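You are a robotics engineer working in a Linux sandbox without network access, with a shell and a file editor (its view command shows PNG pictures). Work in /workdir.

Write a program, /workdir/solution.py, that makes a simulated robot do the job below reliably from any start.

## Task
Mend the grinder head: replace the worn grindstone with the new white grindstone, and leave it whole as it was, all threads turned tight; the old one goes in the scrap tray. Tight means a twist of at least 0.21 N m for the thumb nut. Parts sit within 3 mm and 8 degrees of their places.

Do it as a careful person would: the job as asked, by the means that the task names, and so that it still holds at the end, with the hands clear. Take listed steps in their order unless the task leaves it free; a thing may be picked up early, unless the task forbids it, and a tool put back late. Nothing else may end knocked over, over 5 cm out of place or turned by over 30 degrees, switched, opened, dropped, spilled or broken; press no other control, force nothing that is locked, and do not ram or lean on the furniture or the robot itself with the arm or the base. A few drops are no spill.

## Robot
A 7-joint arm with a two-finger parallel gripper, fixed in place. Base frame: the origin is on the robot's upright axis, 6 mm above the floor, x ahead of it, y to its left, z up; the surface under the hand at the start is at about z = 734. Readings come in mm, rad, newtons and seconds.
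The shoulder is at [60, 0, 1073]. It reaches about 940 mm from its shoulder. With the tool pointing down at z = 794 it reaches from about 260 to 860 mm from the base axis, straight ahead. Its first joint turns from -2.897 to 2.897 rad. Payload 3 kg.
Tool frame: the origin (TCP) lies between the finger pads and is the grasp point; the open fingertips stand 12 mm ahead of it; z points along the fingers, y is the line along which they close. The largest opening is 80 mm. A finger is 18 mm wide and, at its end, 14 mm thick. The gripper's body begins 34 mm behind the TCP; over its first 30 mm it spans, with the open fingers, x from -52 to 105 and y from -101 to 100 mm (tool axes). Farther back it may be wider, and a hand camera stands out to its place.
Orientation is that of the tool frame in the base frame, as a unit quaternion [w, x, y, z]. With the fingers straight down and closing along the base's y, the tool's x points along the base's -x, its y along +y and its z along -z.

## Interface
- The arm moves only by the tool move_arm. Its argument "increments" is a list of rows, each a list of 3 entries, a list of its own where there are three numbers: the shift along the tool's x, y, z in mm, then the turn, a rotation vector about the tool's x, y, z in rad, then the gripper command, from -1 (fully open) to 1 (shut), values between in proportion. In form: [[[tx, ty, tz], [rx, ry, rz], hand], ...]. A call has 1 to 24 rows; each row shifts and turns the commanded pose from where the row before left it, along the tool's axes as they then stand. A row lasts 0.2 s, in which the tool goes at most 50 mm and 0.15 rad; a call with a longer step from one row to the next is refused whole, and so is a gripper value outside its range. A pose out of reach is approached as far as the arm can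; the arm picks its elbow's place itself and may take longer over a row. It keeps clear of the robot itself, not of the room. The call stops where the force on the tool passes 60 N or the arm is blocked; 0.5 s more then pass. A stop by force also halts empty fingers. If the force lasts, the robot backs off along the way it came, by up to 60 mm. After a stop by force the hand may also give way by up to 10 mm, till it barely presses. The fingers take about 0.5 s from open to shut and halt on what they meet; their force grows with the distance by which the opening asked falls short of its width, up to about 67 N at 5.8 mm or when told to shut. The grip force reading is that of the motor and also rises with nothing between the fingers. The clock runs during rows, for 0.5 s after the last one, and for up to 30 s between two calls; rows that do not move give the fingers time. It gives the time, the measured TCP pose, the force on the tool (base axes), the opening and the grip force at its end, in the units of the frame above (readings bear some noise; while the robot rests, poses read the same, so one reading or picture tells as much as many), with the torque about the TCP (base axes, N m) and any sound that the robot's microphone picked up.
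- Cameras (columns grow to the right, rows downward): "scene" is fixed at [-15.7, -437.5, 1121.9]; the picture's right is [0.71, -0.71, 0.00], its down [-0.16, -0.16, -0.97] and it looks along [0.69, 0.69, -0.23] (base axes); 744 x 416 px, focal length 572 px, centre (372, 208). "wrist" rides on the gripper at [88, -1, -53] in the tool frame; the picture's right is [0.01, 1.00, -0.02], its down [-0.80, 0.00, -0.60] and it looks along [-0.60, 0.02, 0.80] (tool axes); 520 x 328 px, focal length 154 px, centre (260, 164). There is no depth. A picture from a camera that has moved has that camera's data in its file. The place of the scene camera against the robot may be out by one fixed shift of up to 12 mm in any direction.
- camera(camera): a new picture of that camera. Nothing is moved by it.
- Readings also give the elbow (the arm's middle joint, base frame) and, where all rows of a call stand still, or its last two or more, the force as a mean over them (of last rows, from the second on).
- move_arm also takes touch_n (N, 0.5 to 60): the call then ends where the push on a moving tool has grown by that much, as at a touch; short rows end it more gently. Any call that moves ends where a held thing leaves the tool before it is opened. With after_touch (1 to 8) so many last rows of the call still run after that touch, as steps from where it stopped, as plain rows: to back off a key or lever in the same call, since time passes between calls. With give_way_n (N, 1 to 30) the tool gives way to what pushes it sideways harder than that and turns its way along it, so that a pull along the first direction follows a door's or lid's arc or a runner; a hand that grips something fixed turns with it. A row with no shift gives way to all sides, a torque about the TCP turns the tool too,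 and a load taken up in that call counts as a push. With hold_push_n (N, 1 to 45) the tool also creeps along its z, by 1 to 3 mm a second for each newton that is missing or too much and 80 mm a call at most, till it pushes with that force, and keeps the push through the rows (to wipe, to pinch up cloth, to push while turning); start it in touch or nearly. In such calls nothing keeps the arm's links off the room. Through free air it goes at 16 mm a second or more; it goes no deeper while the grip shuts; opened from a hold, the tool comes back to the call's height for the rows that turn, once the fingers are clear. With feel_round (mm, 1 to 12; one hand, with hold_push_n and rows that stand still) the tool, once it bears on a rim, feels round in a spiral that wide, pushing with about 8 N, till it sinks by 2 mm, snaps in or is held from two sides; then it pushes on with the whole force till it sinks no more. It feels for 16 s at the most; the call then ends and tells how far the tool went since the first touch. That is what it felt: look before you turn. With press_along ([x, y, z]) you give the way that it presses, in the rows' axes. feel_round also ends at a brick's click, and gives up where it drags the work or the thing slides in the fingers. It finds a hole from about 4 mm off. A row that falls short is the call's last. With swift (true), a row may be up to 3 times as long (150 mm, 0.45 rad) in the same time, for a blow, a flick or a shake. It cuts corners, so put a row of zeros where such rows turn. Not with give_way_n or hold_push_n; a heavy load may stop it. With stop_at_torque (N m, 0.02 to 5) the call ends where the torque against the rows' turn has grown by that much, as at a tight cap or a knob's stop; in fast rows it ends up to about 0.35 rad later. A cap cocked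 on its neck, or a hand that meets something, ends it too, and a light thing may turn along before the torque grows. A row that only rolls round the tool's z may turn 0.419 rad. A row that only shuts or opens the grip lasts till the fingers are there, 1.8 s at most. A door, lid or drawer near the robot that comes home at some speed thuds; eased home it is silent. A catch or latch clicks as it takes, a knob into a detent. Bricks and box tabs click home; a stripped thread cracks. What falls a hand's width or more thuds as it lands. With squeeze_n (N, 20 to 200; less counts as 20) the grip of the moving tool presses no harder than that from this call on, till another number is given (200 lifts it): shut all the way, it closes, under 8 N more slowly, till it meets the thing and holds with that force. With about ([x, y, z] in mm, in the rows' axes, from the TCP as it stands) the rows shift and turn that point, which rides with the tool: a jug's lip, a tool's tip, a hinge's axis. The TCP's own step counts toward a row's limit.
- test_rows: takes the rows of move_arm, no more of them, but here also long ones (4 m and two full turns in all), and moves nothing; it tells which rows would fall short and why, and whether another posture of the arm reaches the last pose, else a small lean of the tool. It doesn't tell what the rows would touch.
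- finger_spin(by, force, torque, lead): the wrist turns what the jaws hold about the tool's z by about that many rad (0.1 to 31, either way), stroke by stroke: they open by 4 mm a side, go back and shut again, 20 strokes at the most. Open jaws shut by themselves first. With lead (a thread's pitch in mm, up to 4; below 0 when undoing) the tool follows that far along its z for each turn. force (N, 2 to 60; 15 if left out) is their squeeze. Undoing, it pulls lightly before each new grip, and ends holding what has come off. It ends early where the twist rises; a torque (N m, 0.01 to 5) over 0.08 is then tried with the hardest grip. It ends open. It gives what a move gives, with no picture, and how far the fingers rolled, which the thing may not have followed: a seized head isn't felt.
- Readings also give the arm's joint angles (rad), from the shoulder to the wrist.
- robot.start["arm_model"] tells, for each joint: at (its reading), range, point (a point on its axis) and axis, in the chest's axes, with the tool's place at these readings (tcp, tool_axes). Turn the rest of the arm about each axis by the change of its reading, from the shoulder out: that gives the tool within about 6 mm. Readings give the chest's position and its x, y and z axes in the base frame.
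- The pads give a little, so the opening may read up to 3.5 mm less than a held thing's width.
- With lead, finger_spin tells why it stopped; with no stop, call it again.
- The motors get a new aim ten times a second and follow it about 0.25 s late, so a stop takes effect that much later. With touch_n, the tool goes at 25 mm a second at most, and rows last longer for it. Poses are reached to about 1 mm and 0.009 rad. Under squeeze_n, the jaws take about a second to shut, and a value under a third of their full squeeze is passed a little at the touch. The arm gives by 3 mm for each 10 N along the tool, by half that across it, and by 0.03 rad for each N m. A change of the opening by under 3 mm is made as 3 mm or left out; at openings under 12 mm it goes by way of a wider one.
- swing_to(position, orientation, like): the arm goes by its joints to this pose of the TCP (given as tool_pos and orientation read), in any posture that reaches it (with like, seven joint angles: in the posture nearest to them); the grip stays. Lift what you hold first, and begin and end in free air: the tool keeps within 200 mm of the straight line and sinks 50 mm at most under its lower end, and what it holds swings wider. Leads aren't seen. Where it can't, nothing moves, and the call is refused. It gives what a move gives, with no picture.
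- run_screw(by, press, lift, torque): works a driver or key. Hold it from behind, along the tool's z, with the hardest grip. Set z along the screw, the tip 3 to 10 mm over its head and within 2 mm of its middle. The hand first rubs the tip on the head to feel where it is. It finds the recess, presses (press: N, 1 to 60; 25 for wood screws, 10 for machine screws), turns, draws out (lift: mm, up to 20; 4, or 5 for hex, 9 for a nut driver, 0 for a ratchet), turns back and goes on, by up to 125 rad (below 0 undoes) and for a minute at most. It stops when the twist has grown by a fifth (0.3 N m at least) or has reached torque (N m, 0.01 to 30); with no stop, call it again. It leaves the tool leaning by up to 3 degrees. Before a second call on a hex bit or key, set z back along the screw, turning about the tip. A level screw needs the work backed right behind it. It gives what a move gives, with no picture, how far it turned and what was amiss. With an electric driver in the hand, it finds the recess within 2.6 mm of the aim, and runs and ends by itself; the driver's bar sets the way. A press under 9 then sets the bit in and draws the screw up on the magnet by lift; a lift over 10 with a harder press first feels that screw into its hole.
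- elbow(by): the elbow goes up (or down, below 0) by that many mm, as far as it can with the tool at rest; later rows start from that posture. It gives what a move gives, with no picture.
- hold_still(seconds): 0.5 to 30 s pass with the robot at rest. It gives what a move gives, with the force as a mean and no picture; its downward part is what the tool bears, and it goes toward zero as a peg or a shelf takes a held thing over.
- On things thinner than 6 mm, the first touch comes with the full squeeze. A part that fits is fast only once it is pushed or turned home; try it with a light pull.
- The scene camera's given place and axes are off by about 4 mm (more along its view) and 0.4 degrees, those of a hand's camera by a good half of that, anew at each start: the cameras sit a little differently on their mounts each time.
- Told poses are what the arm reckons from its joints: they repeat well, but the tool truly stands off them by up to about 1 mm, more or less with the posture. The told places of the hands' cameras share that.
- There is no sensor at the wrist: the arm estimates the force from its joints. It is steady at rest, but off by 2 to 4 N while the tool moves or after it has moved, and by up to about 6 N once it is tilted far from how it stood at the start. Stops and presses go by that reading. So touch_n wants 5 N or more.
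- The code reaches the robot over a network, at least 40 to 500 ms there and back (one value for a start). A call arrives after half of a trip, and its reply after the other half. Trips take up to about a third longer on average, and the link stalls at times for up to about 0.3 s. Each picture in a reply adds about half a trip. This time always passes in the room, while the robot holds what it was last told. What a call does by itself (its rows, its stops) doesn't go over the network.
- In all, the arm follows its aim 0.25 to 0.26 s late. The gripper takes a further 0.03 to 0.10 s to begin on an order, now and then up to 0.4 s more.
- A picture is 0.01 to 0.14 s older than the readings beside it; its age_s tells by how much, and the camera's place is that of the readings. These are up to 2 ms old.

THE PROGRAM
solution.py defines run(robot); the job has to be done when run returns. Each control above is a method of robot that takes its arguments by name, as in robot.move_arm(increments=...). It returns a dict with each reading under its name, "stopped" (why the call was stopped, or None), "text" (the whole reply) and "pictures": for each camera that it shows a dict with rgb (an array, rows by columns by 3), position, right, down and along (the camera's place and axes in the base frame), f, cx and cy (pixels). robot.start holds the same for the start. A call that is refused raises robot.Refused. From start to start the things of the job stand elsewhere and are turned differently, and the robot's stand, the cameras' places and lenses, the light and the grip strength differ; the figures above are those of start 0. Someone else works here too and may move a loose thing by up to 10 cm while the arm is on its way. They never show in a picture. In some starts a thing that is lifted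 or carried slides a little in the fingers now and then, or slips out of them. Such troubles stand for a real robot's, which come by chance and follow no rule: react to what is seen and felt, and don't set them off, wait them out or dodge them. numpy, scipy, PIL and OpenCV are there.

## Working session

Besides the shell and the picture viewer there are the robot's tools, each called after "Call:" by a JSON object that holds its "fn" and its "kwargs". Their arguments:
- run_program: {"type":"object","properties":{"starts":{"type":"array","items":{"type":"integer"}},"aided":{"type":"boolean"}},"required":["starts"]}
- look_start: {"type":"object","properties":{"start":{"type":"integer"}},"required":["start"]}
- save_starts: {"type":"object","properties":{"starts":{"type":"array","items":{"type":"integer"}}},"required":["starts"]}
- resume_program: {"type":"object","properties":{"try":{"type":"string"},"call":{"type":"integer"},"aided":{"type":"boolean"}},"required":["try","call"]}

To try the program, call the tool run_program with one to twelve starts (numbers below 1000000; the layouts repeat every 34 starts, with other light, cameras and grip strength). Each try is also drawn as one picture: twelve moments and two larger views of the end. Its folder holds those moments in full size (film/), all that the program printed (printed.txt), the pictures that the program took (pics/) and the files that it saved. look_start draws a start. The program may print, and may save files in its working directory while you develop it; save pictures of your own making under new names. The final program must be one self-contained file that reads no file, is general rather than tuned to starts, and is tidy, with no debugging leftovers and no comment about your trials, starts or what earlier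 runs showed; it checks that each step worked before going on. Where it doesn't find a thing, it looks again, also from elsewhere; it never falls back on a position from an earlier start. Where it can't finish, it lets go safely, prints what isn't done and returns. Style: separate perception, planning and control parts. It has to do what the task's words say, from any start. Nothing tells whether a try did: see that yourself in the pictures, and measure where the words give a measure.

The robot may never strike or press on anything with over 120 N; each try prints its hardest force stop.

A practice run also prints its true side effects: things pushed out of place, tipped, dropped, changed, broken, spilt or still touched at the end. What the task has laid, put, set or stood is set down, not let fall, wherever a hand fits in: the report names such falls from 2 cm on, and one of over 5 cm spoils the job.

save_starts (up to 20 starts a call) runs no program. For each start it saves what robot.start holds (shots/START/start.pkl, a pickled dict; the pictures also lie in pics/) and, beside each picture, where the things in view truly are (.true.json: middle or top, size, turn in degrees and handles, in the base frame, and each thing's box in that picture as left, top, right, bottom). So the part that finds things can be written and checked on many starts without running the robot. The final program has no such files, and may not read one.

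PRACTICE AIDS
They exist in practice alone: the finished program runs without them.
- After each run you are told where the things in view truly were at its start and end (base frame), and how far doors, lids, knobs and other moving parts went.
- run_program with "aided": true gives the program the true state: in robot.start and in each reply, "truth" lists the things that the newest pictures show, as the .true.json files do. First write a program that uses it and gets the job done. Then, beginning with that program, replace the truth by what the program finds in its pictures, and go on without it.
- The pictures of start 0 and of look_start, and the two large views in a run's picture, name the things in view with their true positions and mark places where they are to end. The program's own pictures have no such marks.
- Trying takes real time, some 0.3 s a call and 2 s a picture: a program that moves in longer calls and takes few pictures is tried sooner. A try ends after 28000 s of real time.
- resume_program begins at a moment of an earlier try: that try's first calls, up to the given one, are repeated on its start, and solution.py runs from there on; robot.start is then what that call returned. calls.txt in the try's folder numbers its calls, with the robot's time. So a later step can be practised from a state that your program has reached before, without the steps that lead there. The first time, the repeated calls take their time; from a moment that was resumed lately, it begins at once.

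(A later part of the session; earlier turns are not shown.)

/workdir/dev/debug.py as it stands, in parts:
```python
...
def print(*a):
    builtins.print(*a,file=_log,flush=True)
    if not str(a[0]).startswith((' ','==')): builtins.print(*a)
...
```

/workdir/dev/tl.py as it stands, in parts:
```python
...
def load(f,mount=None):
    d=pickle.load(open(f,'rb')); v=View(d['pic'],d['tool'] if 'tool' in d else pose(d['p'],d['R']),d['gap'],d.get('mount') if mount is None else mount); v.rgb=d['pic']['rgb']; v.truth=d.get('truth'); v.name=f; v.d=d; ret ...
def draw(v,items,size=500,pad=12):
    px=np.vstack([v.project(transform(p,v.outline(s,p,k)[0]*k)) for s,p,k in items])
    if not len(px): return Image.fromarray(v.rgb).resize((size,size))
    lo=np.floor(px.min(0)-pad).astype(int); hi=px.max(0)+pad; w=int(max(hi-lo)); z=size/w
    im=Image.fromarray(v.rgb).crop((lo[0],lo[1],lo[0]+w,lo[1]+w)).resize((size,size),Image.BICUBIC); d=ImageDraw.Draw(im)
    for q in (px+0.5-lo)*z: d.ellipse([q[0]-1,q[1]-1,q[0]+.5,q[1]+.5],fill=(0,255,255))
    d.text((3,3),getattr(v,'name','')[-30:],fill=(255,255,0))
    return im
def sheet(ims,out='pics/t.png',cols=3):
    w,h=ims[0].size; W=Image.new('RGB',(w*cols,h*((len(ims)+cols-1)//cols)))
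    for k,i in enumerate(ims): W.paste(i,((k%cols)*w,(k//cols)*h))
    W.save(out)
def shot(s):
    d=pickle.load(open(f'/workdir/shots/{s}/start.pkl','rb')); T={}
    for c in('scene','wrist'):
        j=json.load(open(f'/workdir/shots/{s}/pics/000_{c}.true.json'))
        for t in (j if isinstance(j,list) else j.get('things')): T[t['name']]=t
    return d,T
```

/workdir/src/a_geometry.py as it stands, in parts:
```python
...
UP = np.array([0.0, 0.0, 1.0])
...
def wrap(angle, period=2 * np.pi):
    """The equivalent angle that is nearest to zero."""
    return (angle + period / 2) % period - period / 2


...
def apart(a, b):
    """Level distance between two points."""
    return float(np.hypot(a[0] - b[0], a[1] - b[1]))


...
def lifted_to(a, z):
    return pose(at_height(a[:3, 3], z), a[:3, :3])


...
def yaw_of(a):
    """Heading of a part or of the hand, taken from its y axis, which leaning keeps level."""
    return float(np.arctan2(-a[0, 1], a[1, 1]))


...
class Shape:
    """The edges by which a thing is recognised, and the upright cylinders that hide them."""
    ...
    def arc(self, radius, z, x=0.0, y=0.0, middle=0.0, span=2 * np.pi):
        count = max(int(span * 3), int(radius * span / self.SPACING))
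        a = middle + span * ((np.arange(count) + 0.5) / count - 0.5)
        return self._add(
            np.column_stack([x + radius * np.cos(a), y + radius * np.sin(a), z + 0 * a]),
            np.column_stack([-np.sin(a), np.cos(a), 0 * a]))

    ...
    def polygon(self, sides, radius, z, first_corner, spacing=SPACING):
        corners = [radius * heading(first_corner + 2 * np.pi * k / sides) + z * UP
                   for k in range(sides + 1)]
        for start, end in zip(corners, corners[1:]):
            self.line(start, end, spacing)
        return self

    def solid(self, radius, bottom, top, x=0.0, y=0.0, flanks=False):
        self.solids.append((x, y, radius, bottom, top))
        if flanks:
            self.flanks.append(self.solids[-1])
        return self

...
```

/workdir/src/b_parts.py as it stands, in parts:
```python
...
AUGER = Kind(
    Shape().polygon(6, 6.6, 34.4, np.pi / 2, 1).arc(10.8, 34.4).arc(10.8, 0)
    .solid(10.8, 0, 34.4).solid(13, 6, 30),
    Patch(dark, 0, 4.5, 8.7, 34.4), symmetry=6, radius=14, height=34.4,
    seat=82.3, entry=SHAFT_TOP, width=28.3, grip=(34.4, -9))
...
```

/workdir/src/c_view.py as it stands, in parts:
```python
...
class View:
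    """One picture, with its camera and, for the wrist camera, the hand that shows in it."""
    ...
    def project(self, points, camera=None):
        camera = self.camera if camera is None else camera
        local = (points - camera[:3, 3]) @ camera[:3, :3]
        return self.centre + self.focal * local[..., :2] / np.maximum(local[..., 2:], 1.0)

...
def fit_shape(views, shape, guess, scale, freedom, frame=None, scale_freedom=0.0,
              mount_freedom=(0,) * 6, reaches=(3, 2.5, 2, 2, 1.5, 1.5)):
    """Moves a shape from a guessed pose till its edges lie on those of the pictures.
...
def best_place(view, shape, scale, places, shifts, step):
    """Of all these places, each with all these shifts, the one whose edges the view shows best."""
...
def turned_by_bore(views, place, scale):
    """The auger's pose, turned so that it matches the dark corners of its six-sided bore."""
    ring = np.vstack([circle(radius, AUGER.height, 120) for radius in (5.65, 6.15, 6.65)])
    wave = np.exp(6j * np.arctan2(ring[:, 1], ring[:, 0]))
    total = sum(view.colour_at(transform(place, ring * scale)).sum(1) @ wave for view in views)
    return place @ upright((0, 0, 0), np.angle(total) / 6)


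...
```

```bash
cd /workdir && sed -n '/== put_on(auger)/,/== recover(upper plate)/p' runs/018_start15/log.txt | grep -vE "^==" | cut -c1-150; for s in 5 12; do grep -B9 -A12 "SETBACK pick_from_table" runs/018_start$s/log.txt | grep -E "spot|  T |SETB|picture" | cut -c1-150; done; grep -h -o "heard[^|]*" runs/*/log.txt | sort | uniq -c; for s in 4 5 6 7 12 14 15 16 18; do grep -E " tighten |LETGO.*nut" runs/018_start$s/log.txt | grep -oE "Mz[-0-9.]+|LETGO" | tr '\n' ' ' | sed 's/Mz//g; s/LETGO/|/g'; echo; done
```

```text
  #141 t291.4 pick_from_table n10 p[238.4, 611.4, 869.4] y73.5 F[0.5, -1.5, -0.2] Mz0.23 g45.2/0.0 
  #142 picture v018 ['pick_from_table']
   sightings [(0.67, 224, 566), (0.35, 303, 670), (0.29, 268, 606)]
   spot auger True [224.27 565.64 735.17] yaw -51.2 tilt 0.0 moved 3.3
     T feed auger [224.0, 566.0, 755.0] -51.0 0 [737.0, 773.0]
  #143 t295.6 reach_round n11 p[224.9, 565.9, 795.4] y24.8 F[-0.5, 0.2, 0.6] Mz0.04 g45.2/0.1 
  #144 t297.6 reach_round n7 p[224.3, 566.2, 762.4] y24.8 F[0.9, -1.4, 0.0] Mz0.21 g45.2/0.1 
  #145 picture v019 ['pick_from_table']
  #146 t298.7 shut_on n1 p[224.4, 566.1, 762.5] y24.8 F[1.0, -1.3, 0.0] Mz0.18 g28.6/38.1 
  #147 picture v020 ['pick_from_table']
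   hold pick_f q 0.56 d [-2.73  0.34 -0.8 ] rot deg [-0.    0.51 -6.92]
  #148 t299.8 pick_from_table n2 p[224.6, 565.6, 773.7] y24.8 F[0.2, -0.3, -1.6] Mz0.0 g28.6/38.1 
  #149 t303.6 carry n16 p[495.4, 490.4, 895.2] y31.0 F[0.4, 0.4, -1.9] Mz0.09 g28.6/38.2 
  #150 picture v021 ['update_hold']
   hold update q 0.54 d [-0.42  0.53 -0.63] rot deg [-0.01 -0.76  0.34]
   held auger [495.57 489.09 868.05] yaw -52.4 tilt 0.2
     T feed auger [495.0, 490.0, 888.0] -45.0 0 [870.0, 906.0]
  #151 t304.8 slide_on n2 p[495.5, 490.3, 888.1] y31.0 F[0.3, -1.5, -2.0] Mz0.07 g28.6/38.9 
  #152 t308.7 slide_on n15 p[494.9, 489.2, 847.9] y31.4 F[0.1, -5.1, 0.9] Mz0.29 g28.6/37.7 stopped in row 15: the force on the tool changed by as muc
   LETGO auger [495.   487.98 820.74] yaw -51.9 tilt 0.2 vs seat [-0.25 -1.24 -1.18] over table 85.58
  #153 t310.1 let_go n1 p[494.9, 489.2, 848.0] y31.6 F[0.6, -0.6, 0.1] Mz0.31 g45.6/0.0 
  #154 t311.1 let_go n2 p[495.6, 490.0, 881.3] y31.4 F[0.3, -0.7, -0.4] Mz-0.16 g45.6/0.1 
  #155 t313.4 pick_from_table n8 p[511.0, 224.2, 870.8] y26.3 F[1.2, -1.7, 0.3] Mz-0.01 g66.6/0.1 
  #156 picture v022 ['pick_from_table']
   sightings [(0.86, 472, 204), (0.14, 535, 290)]
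   spot upper plate True [471.53 203.61 735.17] yaw -52.3 tilt 0.0 moved 0.4
     T upper grinding plate [472.0, 204.0, 752.0] -52.0 0 [737.0, 768.0]
  #157 t316.5 reach_round n6 p[470.3, 204.6, 790.0] y37.4 F[-0.4, -1.5, -0.1] Mz0.21 g66.6/0.0 
  #158 t318.3 reach_round n6 p[471.8, 204.2, 762.3] y37.4 F[0.3, -0.9, 0.5] Mz0.18 g66.6/0.0 
  #159 picture v023 ['pick_from_table']
  #160 t319.6 shut_on n1 p[471.8, 204.2, 762.5] y37.4 F[0.2, -0.7, 0.8] Mz0.15 g0.0/29.8 
!! SETBACK shut_on(upper plate) the upper plate is not between the jaws
  #151 picture v019 ['pick_from_table']
   spot auger True [150.91 560.47 737.76] yaw -42.3 tilt 0.0 moved 0.3
     T feed auger [151.0, 561.0, 756.0] -42.0 0 [738.0, 773.0]
  #154 picture v020 ['pick_from_table']
!! SETBACK pick_from_table(auger) the auger is no longer where it was
  #158 picture v021 ['pick_from_table']
   spot auger True [ 97.87 562.47 737.76] yaw -43.1 tilt 0.0 moved 53.0
     T feed auger [99.0, 562.0, 756.0] -41.0 0 [738.0, 773.0]
  #160 picture v022 ['pick_from_table']
  #140 picture v019 ['pick_from_table']
   spot auger True [300.95 310.49 732.01] yaw -65.1 tilt 0.0 moved 2.7
     T feed auger [301.0, 310.0, 750.0] -66.0 0 [733.0, 768.0]
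  #143 picture v020 ['pick_from_table']
!! SETBACK pick_from_table(auger) the auger is no longer where it was
  #147 picture v021 ['pick_from_table']
   spot auger True [257.68 395.38 732.01] yaw -66.0 tilt 0.0 moved 95.3
     T feed auger [258.0, 394.0, 750.0] -62.0 0 [733.0, 768.0]
  #149 picture v022 ['pick_from_table']
      1 heard: thud 
| | -0.11 0.04 0.09 0.12 0.16 0.02 -0.17 0.04 0.13 0.18 0.09 0.03 0.02 -0.05 0.05 0.1 0.23 0.28 -0.05 0.06 0.11 0.14 0.12 0.1 0.23 0.5 0.59 0.49 0.76 1.2 1.41 | 0.13 0.36 0.36 0.53 0.45 0.21 1.3 1.34 1.02 | 
| | 0.6 0.39 0.87 0.68 0.96 | 0.18 0.71 0.85 0.88 | 
| | 0.33 0.58 0.56 0.65 | 0.36 0.47 0.56 | 
| | 0.68 0.82 0.66 | 0.64 0.71 0.79 | 
| | 0.88 0.85 0.89 | 0.18 0.0 0.08 0.08 0.1 0.08 0.11 0.1 0.14 0.14 0.23 0.23 0.08 0.25 0.13 0.08 0.08 0.11 -0.01 0.21 0.3 0.26 0.04 0.07 0.14 0.1 0.57 0.44 0.67 0.79 0.87 | 
| | 0.51 1.01 0.96 0.83 | 0.49 0.71 0.86 0.73 | 
| | 0.49 1.14 1.13 | 0.88 0.66 0.98 | 
| | 0.35 0.55 0.53 0.96 | -0.02 0.79 0.79 0.41 0.64 1.23 1.22 | 
| | 0.1 0.18 0.19 0.06 0.21 0.11 0.08 0.2 0.14 0.05 0.16 0.17 0.14 0.17 0.1 0.06 0.17 -0.04 0.18 0.14 0.08 0.13 0.14 0.36 0.56 0.63 0.51 1.11 | 0.49 0.35 1.17 1.27 1.5 | 
```

```bash
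cd /workdir && cat > dev/t7.py <<'EOF'
exec(open('dev/tl.py').read())
ims=[]
for n,m in ((18,19),(19,20),(20,20),(20,21),(21,21)):
    v=load(f'runs/018_start15/v0{n}.pkl'); w=load(f'runs/018_start15/v0{m}.pkl')
    th=[t for t in w.d['things'] if t['name']=='auger'][0]
    P=th['place'] if m<21 else v.tool@th['held']
    print(P[:3,3],np.degrees(yaw_of(P)))
    ims.append(draw(v,[(AUGER.shape,P,th['scale'])],size=420))
ims.append(Image.fromarray(load('runs/018_start15/v023.pkl').rgb).crop((96,0,424,328)).resize((420,420)))
sheet(ims,'/tmp/a.png',3)
EOF
python3 dev/t7.py; for s in 4 5 6 7 10 11 12 14 15 16 17 18; do grep -E "HEAD|T white" runs/018_start$s/log.txt | head -2 | tr '\n' ' '| sed 's/mount.*T white grindstone//' ; grep LETGO runs/018_start$s/log.txt | head -6 | grep -o "over table.*" | cut -c11- | tr '\n' ' '; echo; done
```

```text
[224.22826033 565.55659432 735.16817561] -50.2425990773268
[224.21300167 565.28988522 735.34883464] -54.93395504710657
[224.21300167 565.28988522 735.34883464] -54.93395504710657
[224.31328753 564.80880084 735.34814912] -58.494269372664775
[495.56655054 489.08830285 868.04950402] -52.352740309478
   HEAD [456.73 527.89 736.35] yaw -40.8 tilt 0.0 1.0098  [330.0, 445.0, 751.0] -6.0 0 [737.0, 766.0]  1.37  0.61  1.91  -1.1  5.72  55.69 
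   HEAD [408.89 618.03 737.76] yaw -42.8 tilt 0.0 1.019  [561.0, 476.0, 753.0] -13.0 0 [738.0, 767.0]  2.2  0.18  1.08  1.09  0.57  5.21 
   HEAD [618.99 487.95 736.03] yaw -51.4 tilt 0.0 0.9865  [619.0, 314.0, 751.0] -38.0 0 [736.0, 765.0]  0.13  0.86  1.07  1.25  0.38  4.17 
   HEAD [337.35 565.64 734.25] yaw -46.9 tilt 0.0 1.0433  [256.0, 712.0, 750.0] -120.0 0 [735.0, 765.0]  2.2  2.99  1.64  1.53  0.66  4.13 
   HEAD [503.38 554.16 744.77] yaw -43.1 tilt 0.0 1.0127  [622.0, 306.0, 759.0] -178.0 0 [745.0, 774.0]  0.69  0.58  1.4  0.71  -0.59  4.68 
   HEAD [530.59 509.32 742.93] yaw -50.1 tilt 0.0 1.0146  [486.0, 270.0, 759.0] -136.0 0 [744.0, 773.0]  0.97  2.29  2.43  2.09 
   HEAD [558.88 425.98 732.01] yaw -49.9 tilt 0.0 1.0475  [699.0, 249.0, 747.0] 15.0 0 [732.0, 762.0]  0.85  1.85  1.49  1.09  -0.35  4.15 
   HEAD [478.61 532.36 733.33] yaw -43.5 tilt 0.0 1.0396  [350.0, 676.0, 749.0] 149.0 0 [734.0, 764.0]  -0.1  0.99  1.77  1.37  0.56  4.1 
   HEAD [495.25 489.22 735.17] yaw -52.2 tilt 0.0 1.0541  [322.0, 257.0, 752.0] -98.0 0 [737.0, 767.0]  3.35  2.52  2.25  2.4  0.62  4.8 
   HEAD [537.43 594.09 729.8 ] yaw -51.3 tilt 0.0 1.0047  [591.0, 386.0, 746.0] -36.0 0 [731.0, 760.0]  2.77  2.03  0.36  1.75  2.04  4.55 
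   HEAD [528.48 435.91 747.87] yaw -50.1 tilt 0.0 0.9948  [460.0, 218.0, 762.0] -159.0 0 [747.0, 776.0]  -0.49  1.75  1.32  0.24  -0.23  4.72 
   HEAD [421.01 574.15 747.21] yaw -40.7 tilt 0.0 1.0077  [539.0, 427.0, 761.0] -72.0 0 [746.0, 775.0]  0.12  1.48  1.19  0.24  -1.4  4.51 
```

View /tmp/a.png

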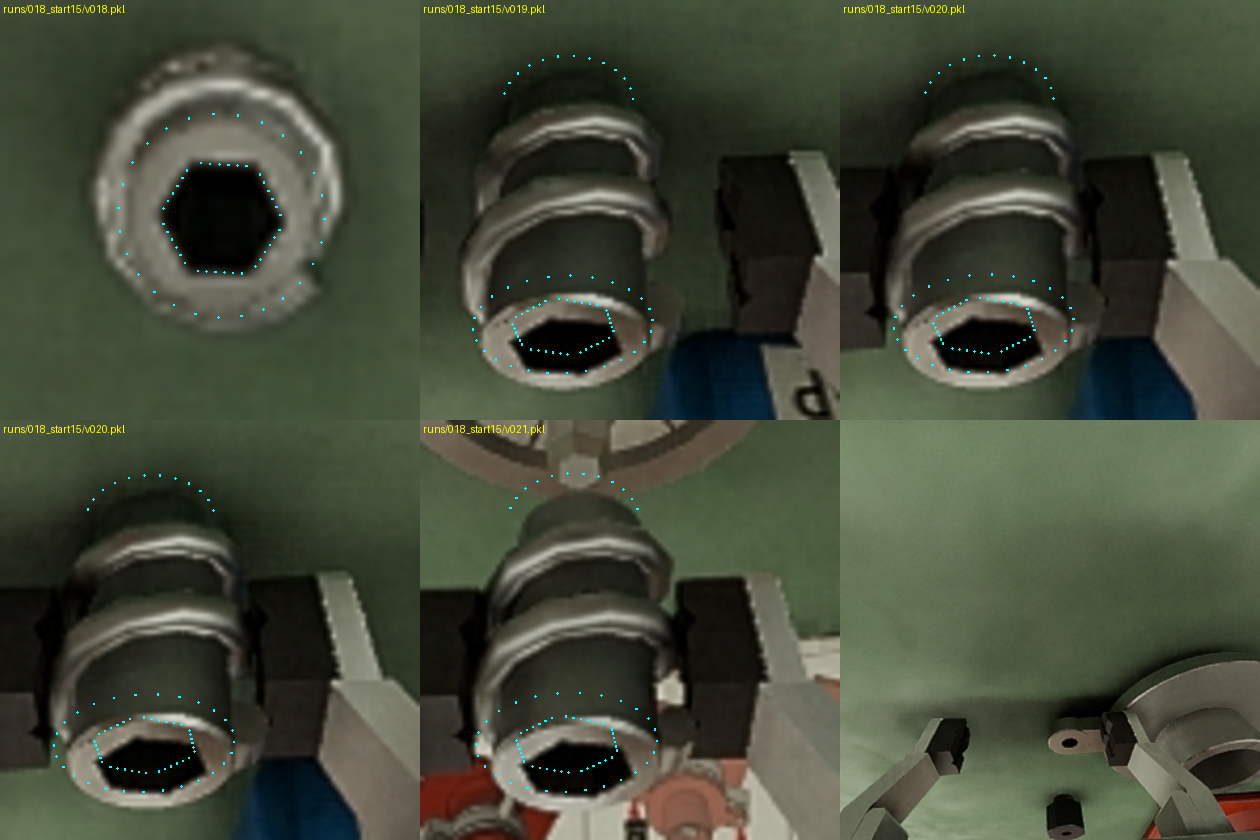

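```bash
cd /workdir && cat > dev/t8.py <<'EOF'
exec(open('dev/tl.py').read())
import re
cases=[]
def true_scale(run):
    v=pickle.load(open(f'{run}/v002.pkl','rb')); n=[t['centre'] for t in v['truth'] if t['name']=='thumb nut']; return apart(*n)/141.7
for run in sorted(glob.glob('runs/018_start*'))+['runs/016_start1','runs/016_start3','runs/016_start8']:
    L=open(f'{run}/log.txt').read()
    for m in re.finditer(r'== pick_from_table\(auger\)[^=]*',L,re.S):
        n=re.findall(r'picture (v\d+)',m.group(0))[-3:]
        if len(n)<3 or 'SETBACK' in m.group(0): continue
        vs=[load(f'{run}/{k}.pkl') for k in n]
        th=[t for t in vs[1].d['things'] if t['name']=='auger'][0]
        t=[t for t in vs[1].truth if t['name']=='feed auger'][0]
        cases.append((run,vs,lifted_to(th['place'],t['foot_top_z'][0]),true_scale(run),t))
def shape(r,hx,h=34.6): return Shape().polygon(6,hx,h,np.pi/2,1).arc(r,h).arc(r,0).solid(r,0,h).solid(13,6,30)
for r,hx,h in ((10.8,6.6,34.6),(10.2,6.6,34.6),(10,6.6,34.6),(9.8,6.6,34.6),(9.6,6.6,34.6),(9.9,6.8,34.6),(9.9,7.0,34.6),(9.9,6.4,34.6),(9.9,6.8,34),(9.9,6.8,35.2)):
    S=shape(r,hx,h); q=[];dz=[];dy=[];ims=[]
    for run,vs,P,k,t in cases:
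        g=best_place(vs[1],S,k,[P],np.outer(np.arange(-4,4.1,.5),UP),.5)
        f=fit_shape(vs[:2],S,g,k,(2,2,1.5,0,0,.1),reaches=(2,2,1.5,1.5,1.5)); q.append(f.quality); dz.append(f.place[2,3]-P[2,3])
        B=turned_by_bore(vs[:2],f.place,k); dy.append([np.degrees(wrap(yaw_of(X)-np.radians(t['yaw']),np.pi/3)) for X in (f.place,B,turned_by_bore(vs[1:2],f.place,k))])
    print(r,hx,h,np.mean(q).round(3),np.min(q).round(2),'dz',np.mean(dz).round(2),np.std(dz).round(2),'yaw',np.mean(dy,0).round(1),np.abs(dy).max(0).round(1))
print([(np.round(np.array(t['size'])/k,1).tolist()) for *_,k,t in cases])
EOF
python3 dev/t8.py
cat > dev/t9.py <<'EOF'
exec(open('dev/tl.py').read())
ims=[]
for f,c,w in (('018_start10/v030',(344,502,770),60),('018_start10/v146',(344,502,770),90),('018_start15/v023',None,22),('018_start10/v146',(306,606,755),30)):
    v=load(f'runs/{f}.pkl')
    c=np.array([272,310]) if c is None else v.project(np.array(c,float)).astype(int)
    ims.append(Image.fromarray((255*(v.rgb/255)**.6).astype(np.uint8)).crop((c[0]-w,c[1]-w,c[0]+w,c[1]+w)).resize((420,420),Image.BICUBIC))
for f in ('018_start7/v006','018_start7/v007'):
    v=load(f'runs/{f}.pkl'); t=[t for t in v.truth if t['name']=='thumb nut'][0]; c=v.project(np.array(t['centre'])).astype(int); w=40
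    ims.append(Image.fromarray((255*(v.rgb/255)**.6).astype(np.uint8)).crop((c[0]-w,c[1]-w,c[0]+w,c[1]+w)).resize((420,420),Image.BICUBIC))
d,T=shot(7); v=View(d['pictures']['scene']); c=v.project(np.array(T['throat cover']['centre'])-(0,0,40)).astype(int); w=65
ims.append(Image.fromarray(d['pictures']['scene']['rgb']).crop((c[0]-w,c[1]-w,c[0]+w,c[1]+w)).resize((420,420),Image.BICUBIC))
sheet(ims,'/tmp/a.png',4)
EOF
python3 dev/t9.py
```

```text
10.8 6.6 34.6 0.64 0.59 dz 0.83 0.55 yaw [-0.1  0.2  0.2] [1.1 1.2 1.3]
10.2 6.6 34.6 0.708 0.67 dz 0.86 0.54 yaw [-0.1  0.2  0.2] [1.1 1.2 1.4]
10 6.6 34.6 0.724 0.68 dz 0.92 0.54 yaw [-0.1  0.2  0.2] [1.2 1.2 1.4]
9.8 6.6 34.6 0.738 0.68 dz 0.99 0.53 yaw [-0.1  0.2  0.2] [1.3 1.2 1.3]
9.6 6.6 34.6 0.736 0.66 dz 1.06 0.53 yaw [-0.   0.2  0.2] [1.5 1.2 1.4]
9.9 6.8 34.6 0.726 0.64 dz 0.89 0.53 yaw [-0.2  0.2  0.1] [1.3 1.1 1.2]
9.9 7.0 34.6 0.689 0.59 dz 0.79 0.53 yaw [-0.1  0.2  0.1] [0.9 1.2 1.2]
9.9 6.4 34.6 0.714 0.64 dz 0.98 0.55 yaw [-0.   0.2  0.2] [1.3 1.2 1.5]
9.9 6.8 34 0.722 0.64 dz 1.51 0.52 yaw [-0.1 -0.1 -0.4] [1.3 0.9 2.3]
9.9 6.8 35.2 0.717 0.64 dz 0.28 0.54 yaw [-0.2  0.3  0.7] [1.4 1.5 4.3]
[[28.8, 28.8, 34.7], [28.8, 28.8, 34.5], [28.2, 28.2, 35.0], [27.9, 27.9, 34.6], [28.0, 28.0, 34.0], [28.1, 28.1, 34.1], [27.8, 27.8, 34.8], [27.8, 27.8, 34.8], [27.8, 27.8, 34.8], [28.6, 28.6, 34.5], [28.4, 28.4, 34.5], [28.1, 28.1, 34.8], [28.5, 28.5, 34.3], [28.4, 28.4, 34.3], [27.9, 27.9, 34.1]]
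```

View /tmp/a.png

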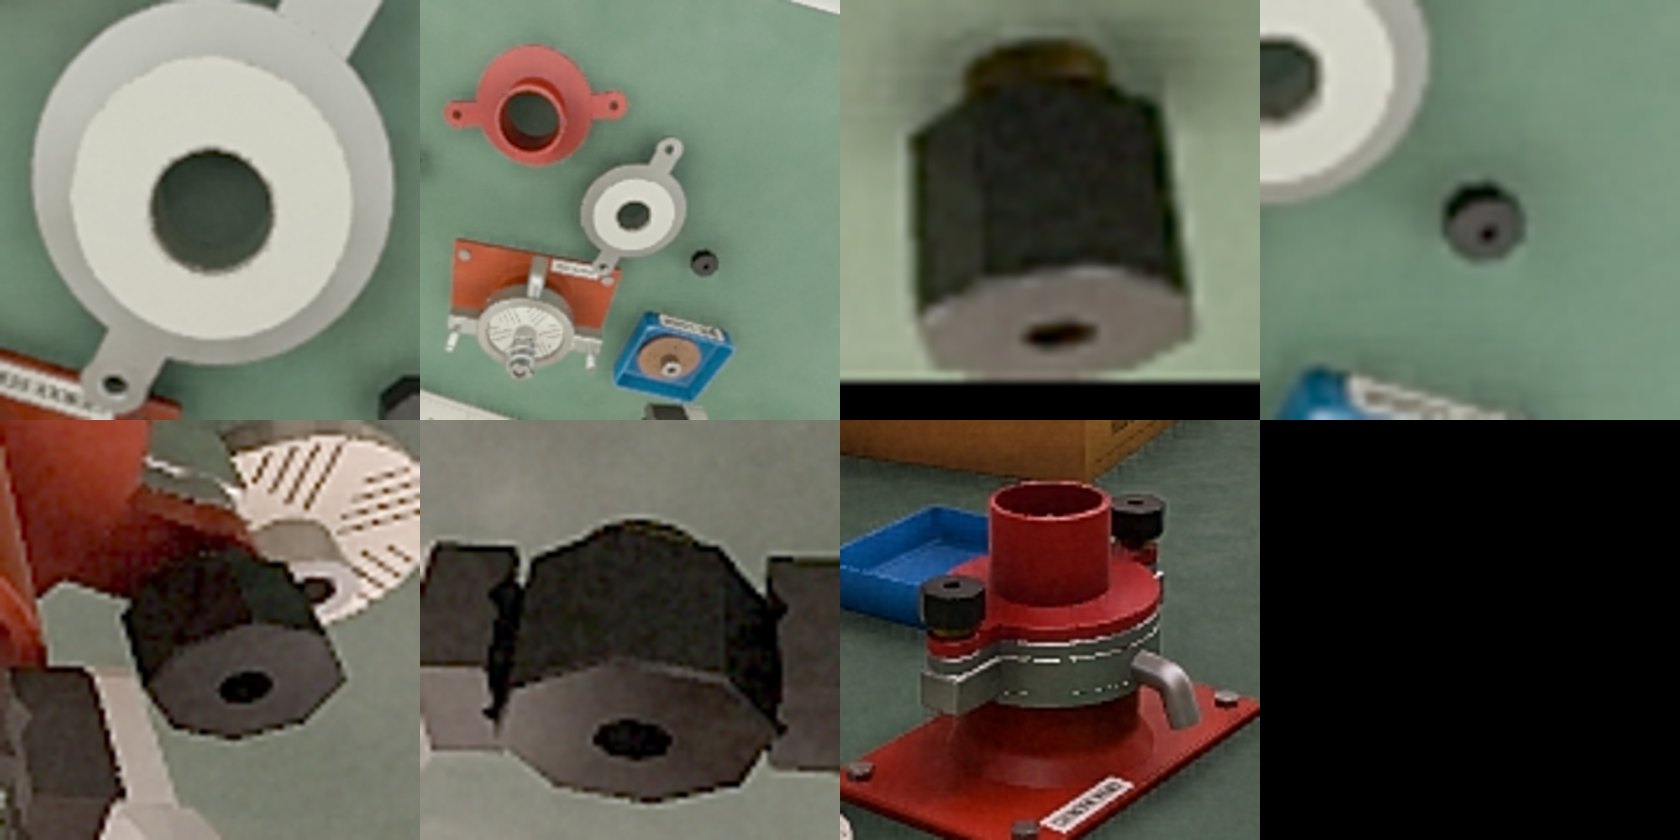

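```bash
cd /workdir && cat > solution.py <<'EOF'
def run(robot):
    for rows in ([[[-200,0,100],[0,0,0],-1]], [[[-200,0,100],[0,0,0],-1],[[-600,0,0],[0,0,0],-1]], [[[-200,0,100],[0,0,0],-1],[[0,0,0],[0,0,2.8],-1]]):
        r=robot.test_rows(increments=rows)
        print({k:(v if k!='pictures' else list(v)) for k,v in r.items()})
    print(robot.start['arm_model'])
EOF
```

```text
(no output)
```

Call:
{"fn": "run_program", "kwargs": {"starts": [0], "aided": true}}

```text
start 0: the program ran to its end; ended at 1 s after 3 calls; force stops 0; side effects: none; picture: runs/020_start0/film.png
truly, at the start (base frame, mm): white grindstone middle [600.0, 8.0, 749.0], turned 161.0 degrees; upper grinding plate middle [704.0, 170.0, 815.0], turned -84.0 degrees; throat cover middle [704.0, 170.0, 837.0], turned -84.0 degrees; thumb nut middle [697.0, 240.0, 831.0], turned 107.0 degrees; thumb nut middle [711.0, 99.0, 832.0], turned -29.0 degrees; millhead scrap top [688.0, 437.0, 738.0], turned -54.0 degrees
truly, at the end (base frame, mm): white grindstone middle [600.0, 8.0, 749.0], turned 161.0 degrees; upper grinding plate middle [704.0, 170.0, 815.0], turned -84.0 degrees; throat cover middle [704.0, 170.0, 837.0], turned -84.0 degrees; thumb nut middle [697.0, 240.0, 831.0], turned 107.0 degrees; thumb nut middle [711.0, 99.0, 832.0], turned -29.0 degrees; millhead scrap top [688.0, 437.0, 738.0], turned -54.0 degrees
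': [{'name': 'white grindstone', 'centre': [600.0, 8.0, 749.0], 'size': [80.0, 80.0, 29.0], 'yaw': 161.0, 'tilt': 0, 'foot_top_z': [734.0, 763.0]}, {'name': 'upper grinding plate', 'centre': [704.0, 170.0, 815.0], 'size': [164.0, 103.0, 30.0], 'yaw': -84.0, 'tilt': 0, 'foot_top_z': [800.0, 830.0]}, {'name': 'throat cover', 'centre': [704.0, 170.0, 837.0], 'size': [164.0, 103.0, 50.0], 'yaw': -84.0, 'tilt': 0, 'foot_top_z': [813.0, 862.0]}, {'name': 'thumb nut', 'centre': [697.0, 240.0, 831.0], 'size': [30.0, 30.0, 21.0], 'yaw': 107.0, 'tilt': 0, 'foot_top_z': [821.0, 842.0]}, {'name': 'thumb nut', 'centre': [711.0, 99.0, 832.0], 'size': [30.0, 30.0, 21.0], 'yaw': -29.0, 'tilt': 0, 'foot_top_z': [821.0, 843.0]}, {'name': 'millhead scrap', 'top': [688.0, 437.0, 738.0], 'size': [121.0, 121.0], 'yaw': -54.0}], 'pictures': []}
{'stopped': None, 'text': 'every row is in reach', 'every row is in reach': '', 'truth': [{'name': 'white grindstone', 'centre': [600.0, 8.0, 749.0], 'size': [80.0, 80.0, 29.0], 'yaw': 161.0, 'tilt': 0, 'foot_top_z': [734.0, 763.0]}, {'name': 'upper grinding plate', 'centre': [704.0, 170.0, 815.0], 'size': [164.0, 103.0, 30.0], 'yaw': -84.0, 'tilt': 0, 'foot_top_z': [800.0, 830.0]}, {'name': 'throat cover', 'centre': [704.0, 170.0, 837.0], 'size': [164.0, 103.0, 50.0], 'yaw': -84.0, 'tilt': 0, 'foot_top_z': [813.0, 862.0]}, {'name': 'thumb nut', 'centre': [697.0, 240.0, 831.0], 'size': [30.0, 30.0, 21.0], 'yaw': 107.0, 'tilt': 0, 'foot_top_z': [821.0, 842.0]}, {'name': 'thumb nut', 'centre': [711.0, 99.0, 832.0], 'size': [30.0, 30.0, 21.0], 'yaw': -29.0, 'tilt': 0, 'foot_top_z': [821.0, 843.0]}, {'name': 'millhead scrap', 'top': [688.0, 437.0, 738.0], 'size': [121.0, 121.0], 'yaw': -54.0}], 'pictures': []}
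{'at': [-0.35989, -0.71471, -0.11816, 2.60822, -0.08116, 1.24582, -0.42272], 'range': [[-2.86234, 2.86234], [-1.72788, 1.72788], [-2.86234, 2.86234], [0.10472, 3.03687], [-2.86234, 2.86234], [-0.57596, 3.12414], [-3.64774, 2.07694]], 'point': [[60.0, 0.0, 0.0], [60.0, 0.0, 0.0], [-133.8, 72.9, 238.7], [-79.3, 42.1, 292.4], [273.6, -124.3, 247.6], [273.6, -124.3, 247.6], [353.9, -160.4, 140.6]], 'axis': [[0.0, 0.0, 1.0], [0.3522, 0.9359, 0.0], [-0.6134, 0.2308, 0.7553], [0.4331, 0.8981, 0.0772], [0.864, -0.3892, -0.3194], [0.4108, 0.9117, 0.0003], [0.0, 0.0004, -1.0]], 'slides': [False, False, False, False, False, False, False], 'tcp': [353.9, -160.4, 40.6], 'tool_axes': [[-1.0, 0.0005, 0.0], [0.0005, 1.0, 0.0004], [0.0, 0.0004, -1.0]]}
```

```bash
cd /workdir && ls && ls src dev runs | head -150 && cat dev/build.sh && cat src/a_geometry.py src/b_parts.py
```

```text
dev
pics
runs
shots
solution.py
src
start0
dev:
build.sh
bundle.py
debug.py
e1.py
e2.py
e3.py
e4.py
e5.py
e6.py
fitdims.py
lib0.py
mont.py
rect.py
show.py
sub.py
t1.py
t2.py
t3.py
t4.py
t5.py
t6.py
t7.py
t8.py
t9.py
tl.py
x_capture.py
x_profile.py
x_shut.py

runs:
003_start0
004_start0
005_start0
006_start0
007_start0
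008_start0
009_start0
010_start0
011_start0
012_start0
013_start13
013_start16
013_start2
013_start5
013_start7
013_start9
014_start16
014_start2
014_start5
014_start9
015_start16
015_start2
015_start5
015_start9
016_start1
016_start3
016_start7
016_start8
017_start7
018_start10
018_start11
018_start12
018_start14
018_start15
018_start16
018_start17
018_start18
018_start4
018_start5
018_start6
018_start7
019_start11
019_start17
019_start4
020_start0

src:
a_geometry.py
b_parts.py
c_view.py
d_plan.py
e_control.py
f_job.py
#!/bin/sh
cd /workdir
cat src/a_geometry.py src/b_parts.py src/c_view.py src/d_plan.py src/e_control.py src/f_job.py "$@" > solution.py
python3 -c "import ast;ast.parse(open('solution.py').read())" && wc -l solution.py
"""Mends the grinder head: strips it, scraps the worn stone, fits the new one, closes it.

Lengths are in mm, angles in rad, poses are 4 x 4 matrices in the base frame.
The file has five parts: geometry, perception, planning, control and the job itself.
"""
from dataclasses import dataclass, replace

import cv2
import numpy as np
from scipy import ndimage
from scipy.spatial.transform import Rotation

# ======================================================================================
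# Geometry
# ======================================================================================

UP = np.array([0.0, 0.0, 1.0])
FINGERTIP = 12.0                 # how far the fingertips stand ahead of the TCP
FULL_GAP = 80.0


def wrap(angle, period=2 * np.pi):
    """The equivalent angle that is nearest to zero."""
    return (angle + period / 2) % period - period / 2


def heading(angle):
    return np.array([np.cos(angle), np.sin(angle), 0.0])


def at_height(point, z):
    return np.array([point[0], point[1], z], float)


def apart(a, b):
    """Level distance between two points."""
    return float(np.hypot(a[0] - b[0], a[1] - b[1]))


def passes_at(start, end, point):
    """How near a level way from start to end comes to a point."""
    way = end[:2] - start[:2]
    share = np.clip((point[:2] - start[:2]) @ way / (way @ way + 1e-9), 0, 1)
    return apart(start[:2] + share * way, point)


def pose(position=(0, 0, 0), turn=(0, 0, 0)):
    """A pose from a position and a rotation vector or matrix."""
    result = np.eye(4)
    turn = np.asarray(turn, float)
    result[:3, :3] = turn if turn.ndim == 2 else Rotation.from_rotvec(turn).as_matrix()
    result[:3, 3] = position
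    return result


def upright(position, yaw=0.0):
    return pose(position, (0, 0, yaw))


def hand_pose(position, yaw, lean=0.0):
    """The tool pointing down, its camera looking towards yaw, its tip leant that way."""
    return upright(position, yaw) @ pose(turn=(0, np.pi - lean, 0))


def inverse(a):
    return pose(-a[:3, :3].T @ a[:3, 3], a[:3, :3].T)


def transform(a, points):
    return np.asarray(points, float) @ a[:3, :3].T + a[:3, 3]


def shifted(a, by):
    return pose(a[:3, 3] + by, a[:3, :3])


def lifted_to(a, z):
    return pose(at_height(a[:3, 3], z), a[:3, :3])


def turn_between(a, b):
    """Rotation vector, in the axes of a, that turns a into b."""
    return Rotation.from_matrix(a[:3, :3].T @ b[:3, :3]).as_rotvec()


def yaw_of(a):
    """Heading of a part or of the hand, taken from its y axis, which leaning keeps level."""
    return float(np.arctan2(-a[0, 1], a[1, 1]))


def tilt_of(a):
    return float(np.arccos(np.clip(a[2, 2], -1, 1)))


def circle(radius, z, count):
    a = 2 * np.pi * np.arange(count) / count
    return np.column_stack([radius * np.cos(a), radius * np.sin(a), np.full(count, z)])


def level_grid(half_width, step):
    """Level offsets that fill a disc."""
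    line = np.arange(-(half_width // step), half_width // step + 1) * step
    x, y = (v.ravel() for v in np.meshgrid(line, line))
    return np.column_stack([x, y, np.zeros_like(x)])[np.hypot(x, y) <= half_width + step / 2]


class Shape:
    """The edges by which a thing is recognised, and the upright cylinders that hide them."""

    SPACING = 2.5

    def __init__(self):
        self.points = np.zeros((0, 3))
        self.tangents = np.zeros((0, 3))
        self.solids = []
        self.flanks = []

    def _add(self, points, tangents):
        self.points = np.vstack([self.points, points])
        self.tangents = np.vstack([self.tangents, tangents])
        return self

    def arc(self, radius, z, x=0.0, y=0.0, middle=0.0, span=2 * np.pi):
        count = max(int(span * 3), int(radius * span / self.SPACING))
        a = middle + span * ((np.arange(count) + 0.5) / count - 0.5)
        return self._add(
            np.column_stack([x + radius * np.cos(a), y + radius * np.sin(a), z + 0 * a]),
            np.column_stack([-np.sin(a), np.cos(a), 0 * a]))

    def line(self, start, end, spacing=SPACING):
        start, way = np.array(start, float), np.subtract(end, start)
        length = np.linalg.norm(way)
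        count = max(4, int(length / spacing))
        share = (np.arange(count) + 1) / (count + 1)
        return self._add(start + np.outer(share, way), np.tile(way / length, (count, 1)))

    def polygon(self, sides, radius, z, first_corner, spacing=SPACING):
        corners = [radius * heading(first_corner + 2 * np.pi * k / sides) + z * UP
                   for k in range(sides + 1)]
        for start, end in zip(corners, corners[1:]):
            self.line(start, end, spacing)
        return self

    def solid(self, radius, bottom, top, x=0.0, y=0.0, flanks=False):
        self.solids.append((x, y, radius, bottom, top))
        if flanks:
            self.flanks.append(self.solids[-1])
        return self

    def include(self, other, x=0.0, z=0.0):
        """Adds another shape that stands at (x, 0, z)."""
        self.solids += [(a + x, b, r, lo + z, hi + z) for a, b, r, lo, hi in other.solids]
        self.flanks += [(a + x, b, r, lo + z, hi + z) for a, b, r, lo, hi in other.flanks]
        return self._add(other.points + (x, 0, z), other.tangents)

    def seen_from(self, eye):
        """Edge points and tangents that are in sight of an eye given in the shape's frame."""
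        points, tangents = [self.points], [self.tangents]
        for x, y, radius, bottom, top in self.flanks:
            distance = apart(eye, (x, y))
            if distance > 1.5 * radius:
                heights = np.arange(bottom + 1.5, top - 1, self.SPACING)
                for side in (-1, 1):
                    a = np.arctan2(eye[1] - y, eye[0] - x) + side * np.arccos(radius / distance)
                    points.append((x, y, 0) + radius * heading(a) + np.outer(heights, UP))
                    tangents.append(np.tile(UP, (len(heights), 1)))
        points, tangents = np.vstack(points), np.vstack(tangents)
        shown = ~self.hides(points, eye)
        return points[shown], tangents[shown]

    def hides(self, points, eye, margin=-0.4):
        ray = eye - points
        rise = np.where(np.abs(ray[:, 2]) < 1e-6, 1e-6, ray[:, 2])
        run = np.sum(ray[:, :2] ** 2, axis=1) + 1e-9
        hidden = np.zeros(len(points), bool)
        for x, y, radius, bottom, top in self.solids:
            ends = (np.array([[bottom - margin], [top + margin]]) - points[:, 2]) / rise
            enter, leave = np.clip(np.sort(ends, axis=0), 0, 1)
            offset = points[:, :2] - (x, y)
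            nearest = np.clip(-np.sum(offset * ray[:, :2], axis=1) / run, enter, leave)
            miss = np.linalg.norm(offset + nearest[:, None] * ray[:, :2], axis=1)
            hidden |= (leave > enter) & (miss < radius + margin)
        return hidden


# ======================================================================================
# The grinder's parts, at scale 1, with x along the line through the two studs
# ======================================================================================

STUD_OFFSET = 70.85
STUD_TOP = 100.6
SHAFT_TOP = 114.0
FLANGE_RADIUS = 51.6


def redness(rgb):
    return (rgb[..., 0] - rgb[..., 1:].max(-1)) / (rgb.sum(-1) + 30)


def red(rgb):
    return np.clip((redness(rgb) - 0.17) / 0.1, 0, 1)


def blue(rgb):
    return np.clip(((rgb[..., 2] - rgb[..., 0]) / (rgb.sum(-1) + 30) - 0.08) / 0.08, 0, 1)


def bright(rgb):
    return np.log(rgb.min(-1) + 10)


def dark(rgb):
    return -np.log(rgb.max(-1) + 10)


@dataclass(frozen=True)
class Patch:
    """A level ring on a thing that has more of some tint than a wider circle round it."""
    tint: object
    inner: float
    outer: float
    around: float
    z: float


@dataclass(frozen=True, eq=False)
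class Kind:
    shape: Shape
    patch: Patch
    symmetry: int                # in so many ways round it looks and fits the same
    radius: float
    height: float
    seat: float = 0.0            # height of its foot over the table when it is mounted
    entry: float = 0.0           # height of the shaft or studs that it slides over
    width: float = 0.0           # where it is gripped
    grip: tuple = (0.0, 0.0)     # TCP over its foot: a height that scales, and a fixed offset


def flange_shape(top):
    """The round flange with two pierced ears that the cover and the plate share."""
    shape, ear, neck = Shape(), 11.2, 10.2
    a, b = np.arcsin(neck / FLANGE_RADIUS), np.arcsin(neck / ear)
    for side in (-1, 1):
        x = side * STUD_OFFSET
        shape.arc(FLANGE_RADIUS, top, middle=side * np.pi / 2, span=np.pi - 2 * a)
        shape.arc(ear, top, x, middle=np.pi * (side < 0), span=2 * np.pi - 2 * b)
        shape.arc(3.8, top, x)
        for y in (-neck, neck):
            shape.line((side * FLANGE_RADIUS * np.cos(a), y, top),
                       (x - side * ear * np.cos(b), y, top))
        shape.solid(ear, top - 7, top, x).solid(neck, top - 7, top, side * 56)
    return shape.solid(FLANGE_RADIUS, top - 7, top)


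def stone_shape(furrows=()):
    shape = Shape().arc(40.5, 11.3).arc(11.9, 28.8).polygon(6, 6.6, 28.8, np.pi / 2)
    for sector in range(6):
        turn = upright((0, 0, 11.3), sector * np.pi / 3)
        for y, start, end in furrows:
            for bank in (y - 0.8, y + 0.8):
                shape.line(*transform(turn, [(start, bank, 0), (end, bank, 0)]), spacing=5)
    return shape.solid(40.5, 0, 11.3).solid(11.9, 11.3, 28.8)


def body_shape():
    """What stays bolted to the table: foot plate, bowl, spout, lugs, studs and shaft."""
    shape = Shape()
    corners = [(95.3 * x, 61.3 * y, 6.7) for x, y in ((1, 1), (-1, 1), (-1, -1), (1, -1))]
    for k in range(4):
        shape.line(corners[k - 1], corners[k])
    shape.solid(40, 0, 44).solid(FLANGE_RADIUS, 44, 70.7).solid(6, 70.7, SHAFT_TOP)
    shape.solid(9, 28, 66, y=-80).solid(9, 48, 66, y=-62)
    for side in (-1, 1):
        shape.solid(14, 56, 70.7, side * 72).solid(12, 56, 70.7, side * 56)
        shape.solid(3.7, 70.7, STUD_TOP, side * STUD_OFFSET)
    return shape


COVER = Kind(
    flange_shape(7.3).arc(28.2, 49.7).arc(24.7, 49.7).solid(28.2, 7.3, 49.7, flanks=True),
    Patch(red, 30, 46, 90, 7.3), symmetry=2, radius=82, height=49.7,
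    seat=78.4, entry=SHAFT_TOP + 3, width=56.3, grip=(49.7, -14))
PLATE = Kind(
    flange_shape(12.7).arc(24.3, 30).arc(17.6, 30).solid(24.3, 12.7, 30),
    Patch(dark, 0, 14, 21, 30), symmetry=2, radius=82, height=30,
    seat=65.7, entry=SHAFT_TOP + 3, width=47.6, grip=(12.7, 14))
AUGER = Kind(
    Shape().polygon(6, 6.6, 34.4, np.pi / 2, 1).arc(10.8, 34.4).arc(10.8, 0)
    .solid(10.8, 0, 34.4).solid(13, 6, 30),
    Patch(dark, 0, 4.5, 8.7, 34.4), symmetry=6, radius=14, height=34.4,
    seat=82.3, entry=SHAFT_TOP, width=28.3, grip=(34.4, -9))
WHITE_STONE = Kind(
    stone_shape([(0, 14, 38.6), (5.8, 15.7, 38.2), (11.6, 19, 36.5), (17.4, 22.7, 33.9)]),
    Patch(bright, 20, 36, 56, 11.3), symmetry=6, radius=40.5, height=28.8,
    seat=53.7, entry=SHAFT_TOP, width=24.1, grip=(60.3, -32))
DISTANT_STONE = replace(WHITE_STONE, shape=stone_shape())
WORN_STONE = replace(DISTANT_STONE, patch=Patch(dark, 0, 4.5, 9.3, 28.8))
NUT = Kind(
    Shape().polygon(8, 14.5, 21.2, 0).polygon(8, 14.5, 7, 0).arc(3.3, 21.2).solid(13.8, 7, 21.2),
    Patch(dark, 0, 12, 32, 14), symmetry=8, radius=15, height=21.2,
    seat=85.7, entry=STUD_TOP, width=28.8, grip=(21.2, -6))
TRAY = Kind(
    Shape().polygon(4, 90, 30, np.pi / 4).polygon(4, 86, 1, np.pi / 4),
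    Patch(blue, 20, 52, 105, 18), symmetry=4, radius=92, height=32)

BODY = body_shape()
HEAD = Kind(
    body_shape().include(COVER.shape, z=COVER.seat)
    .solid(15, 86, 110, STUD_OFFSET).solid(15, 86, 110, -STUD_OFFSET),
    Patch(red, 30, 46, 135, COVER.seat + 7), symmetry=1, radius=100,
    height=COVER.seat + COVER.height)
```

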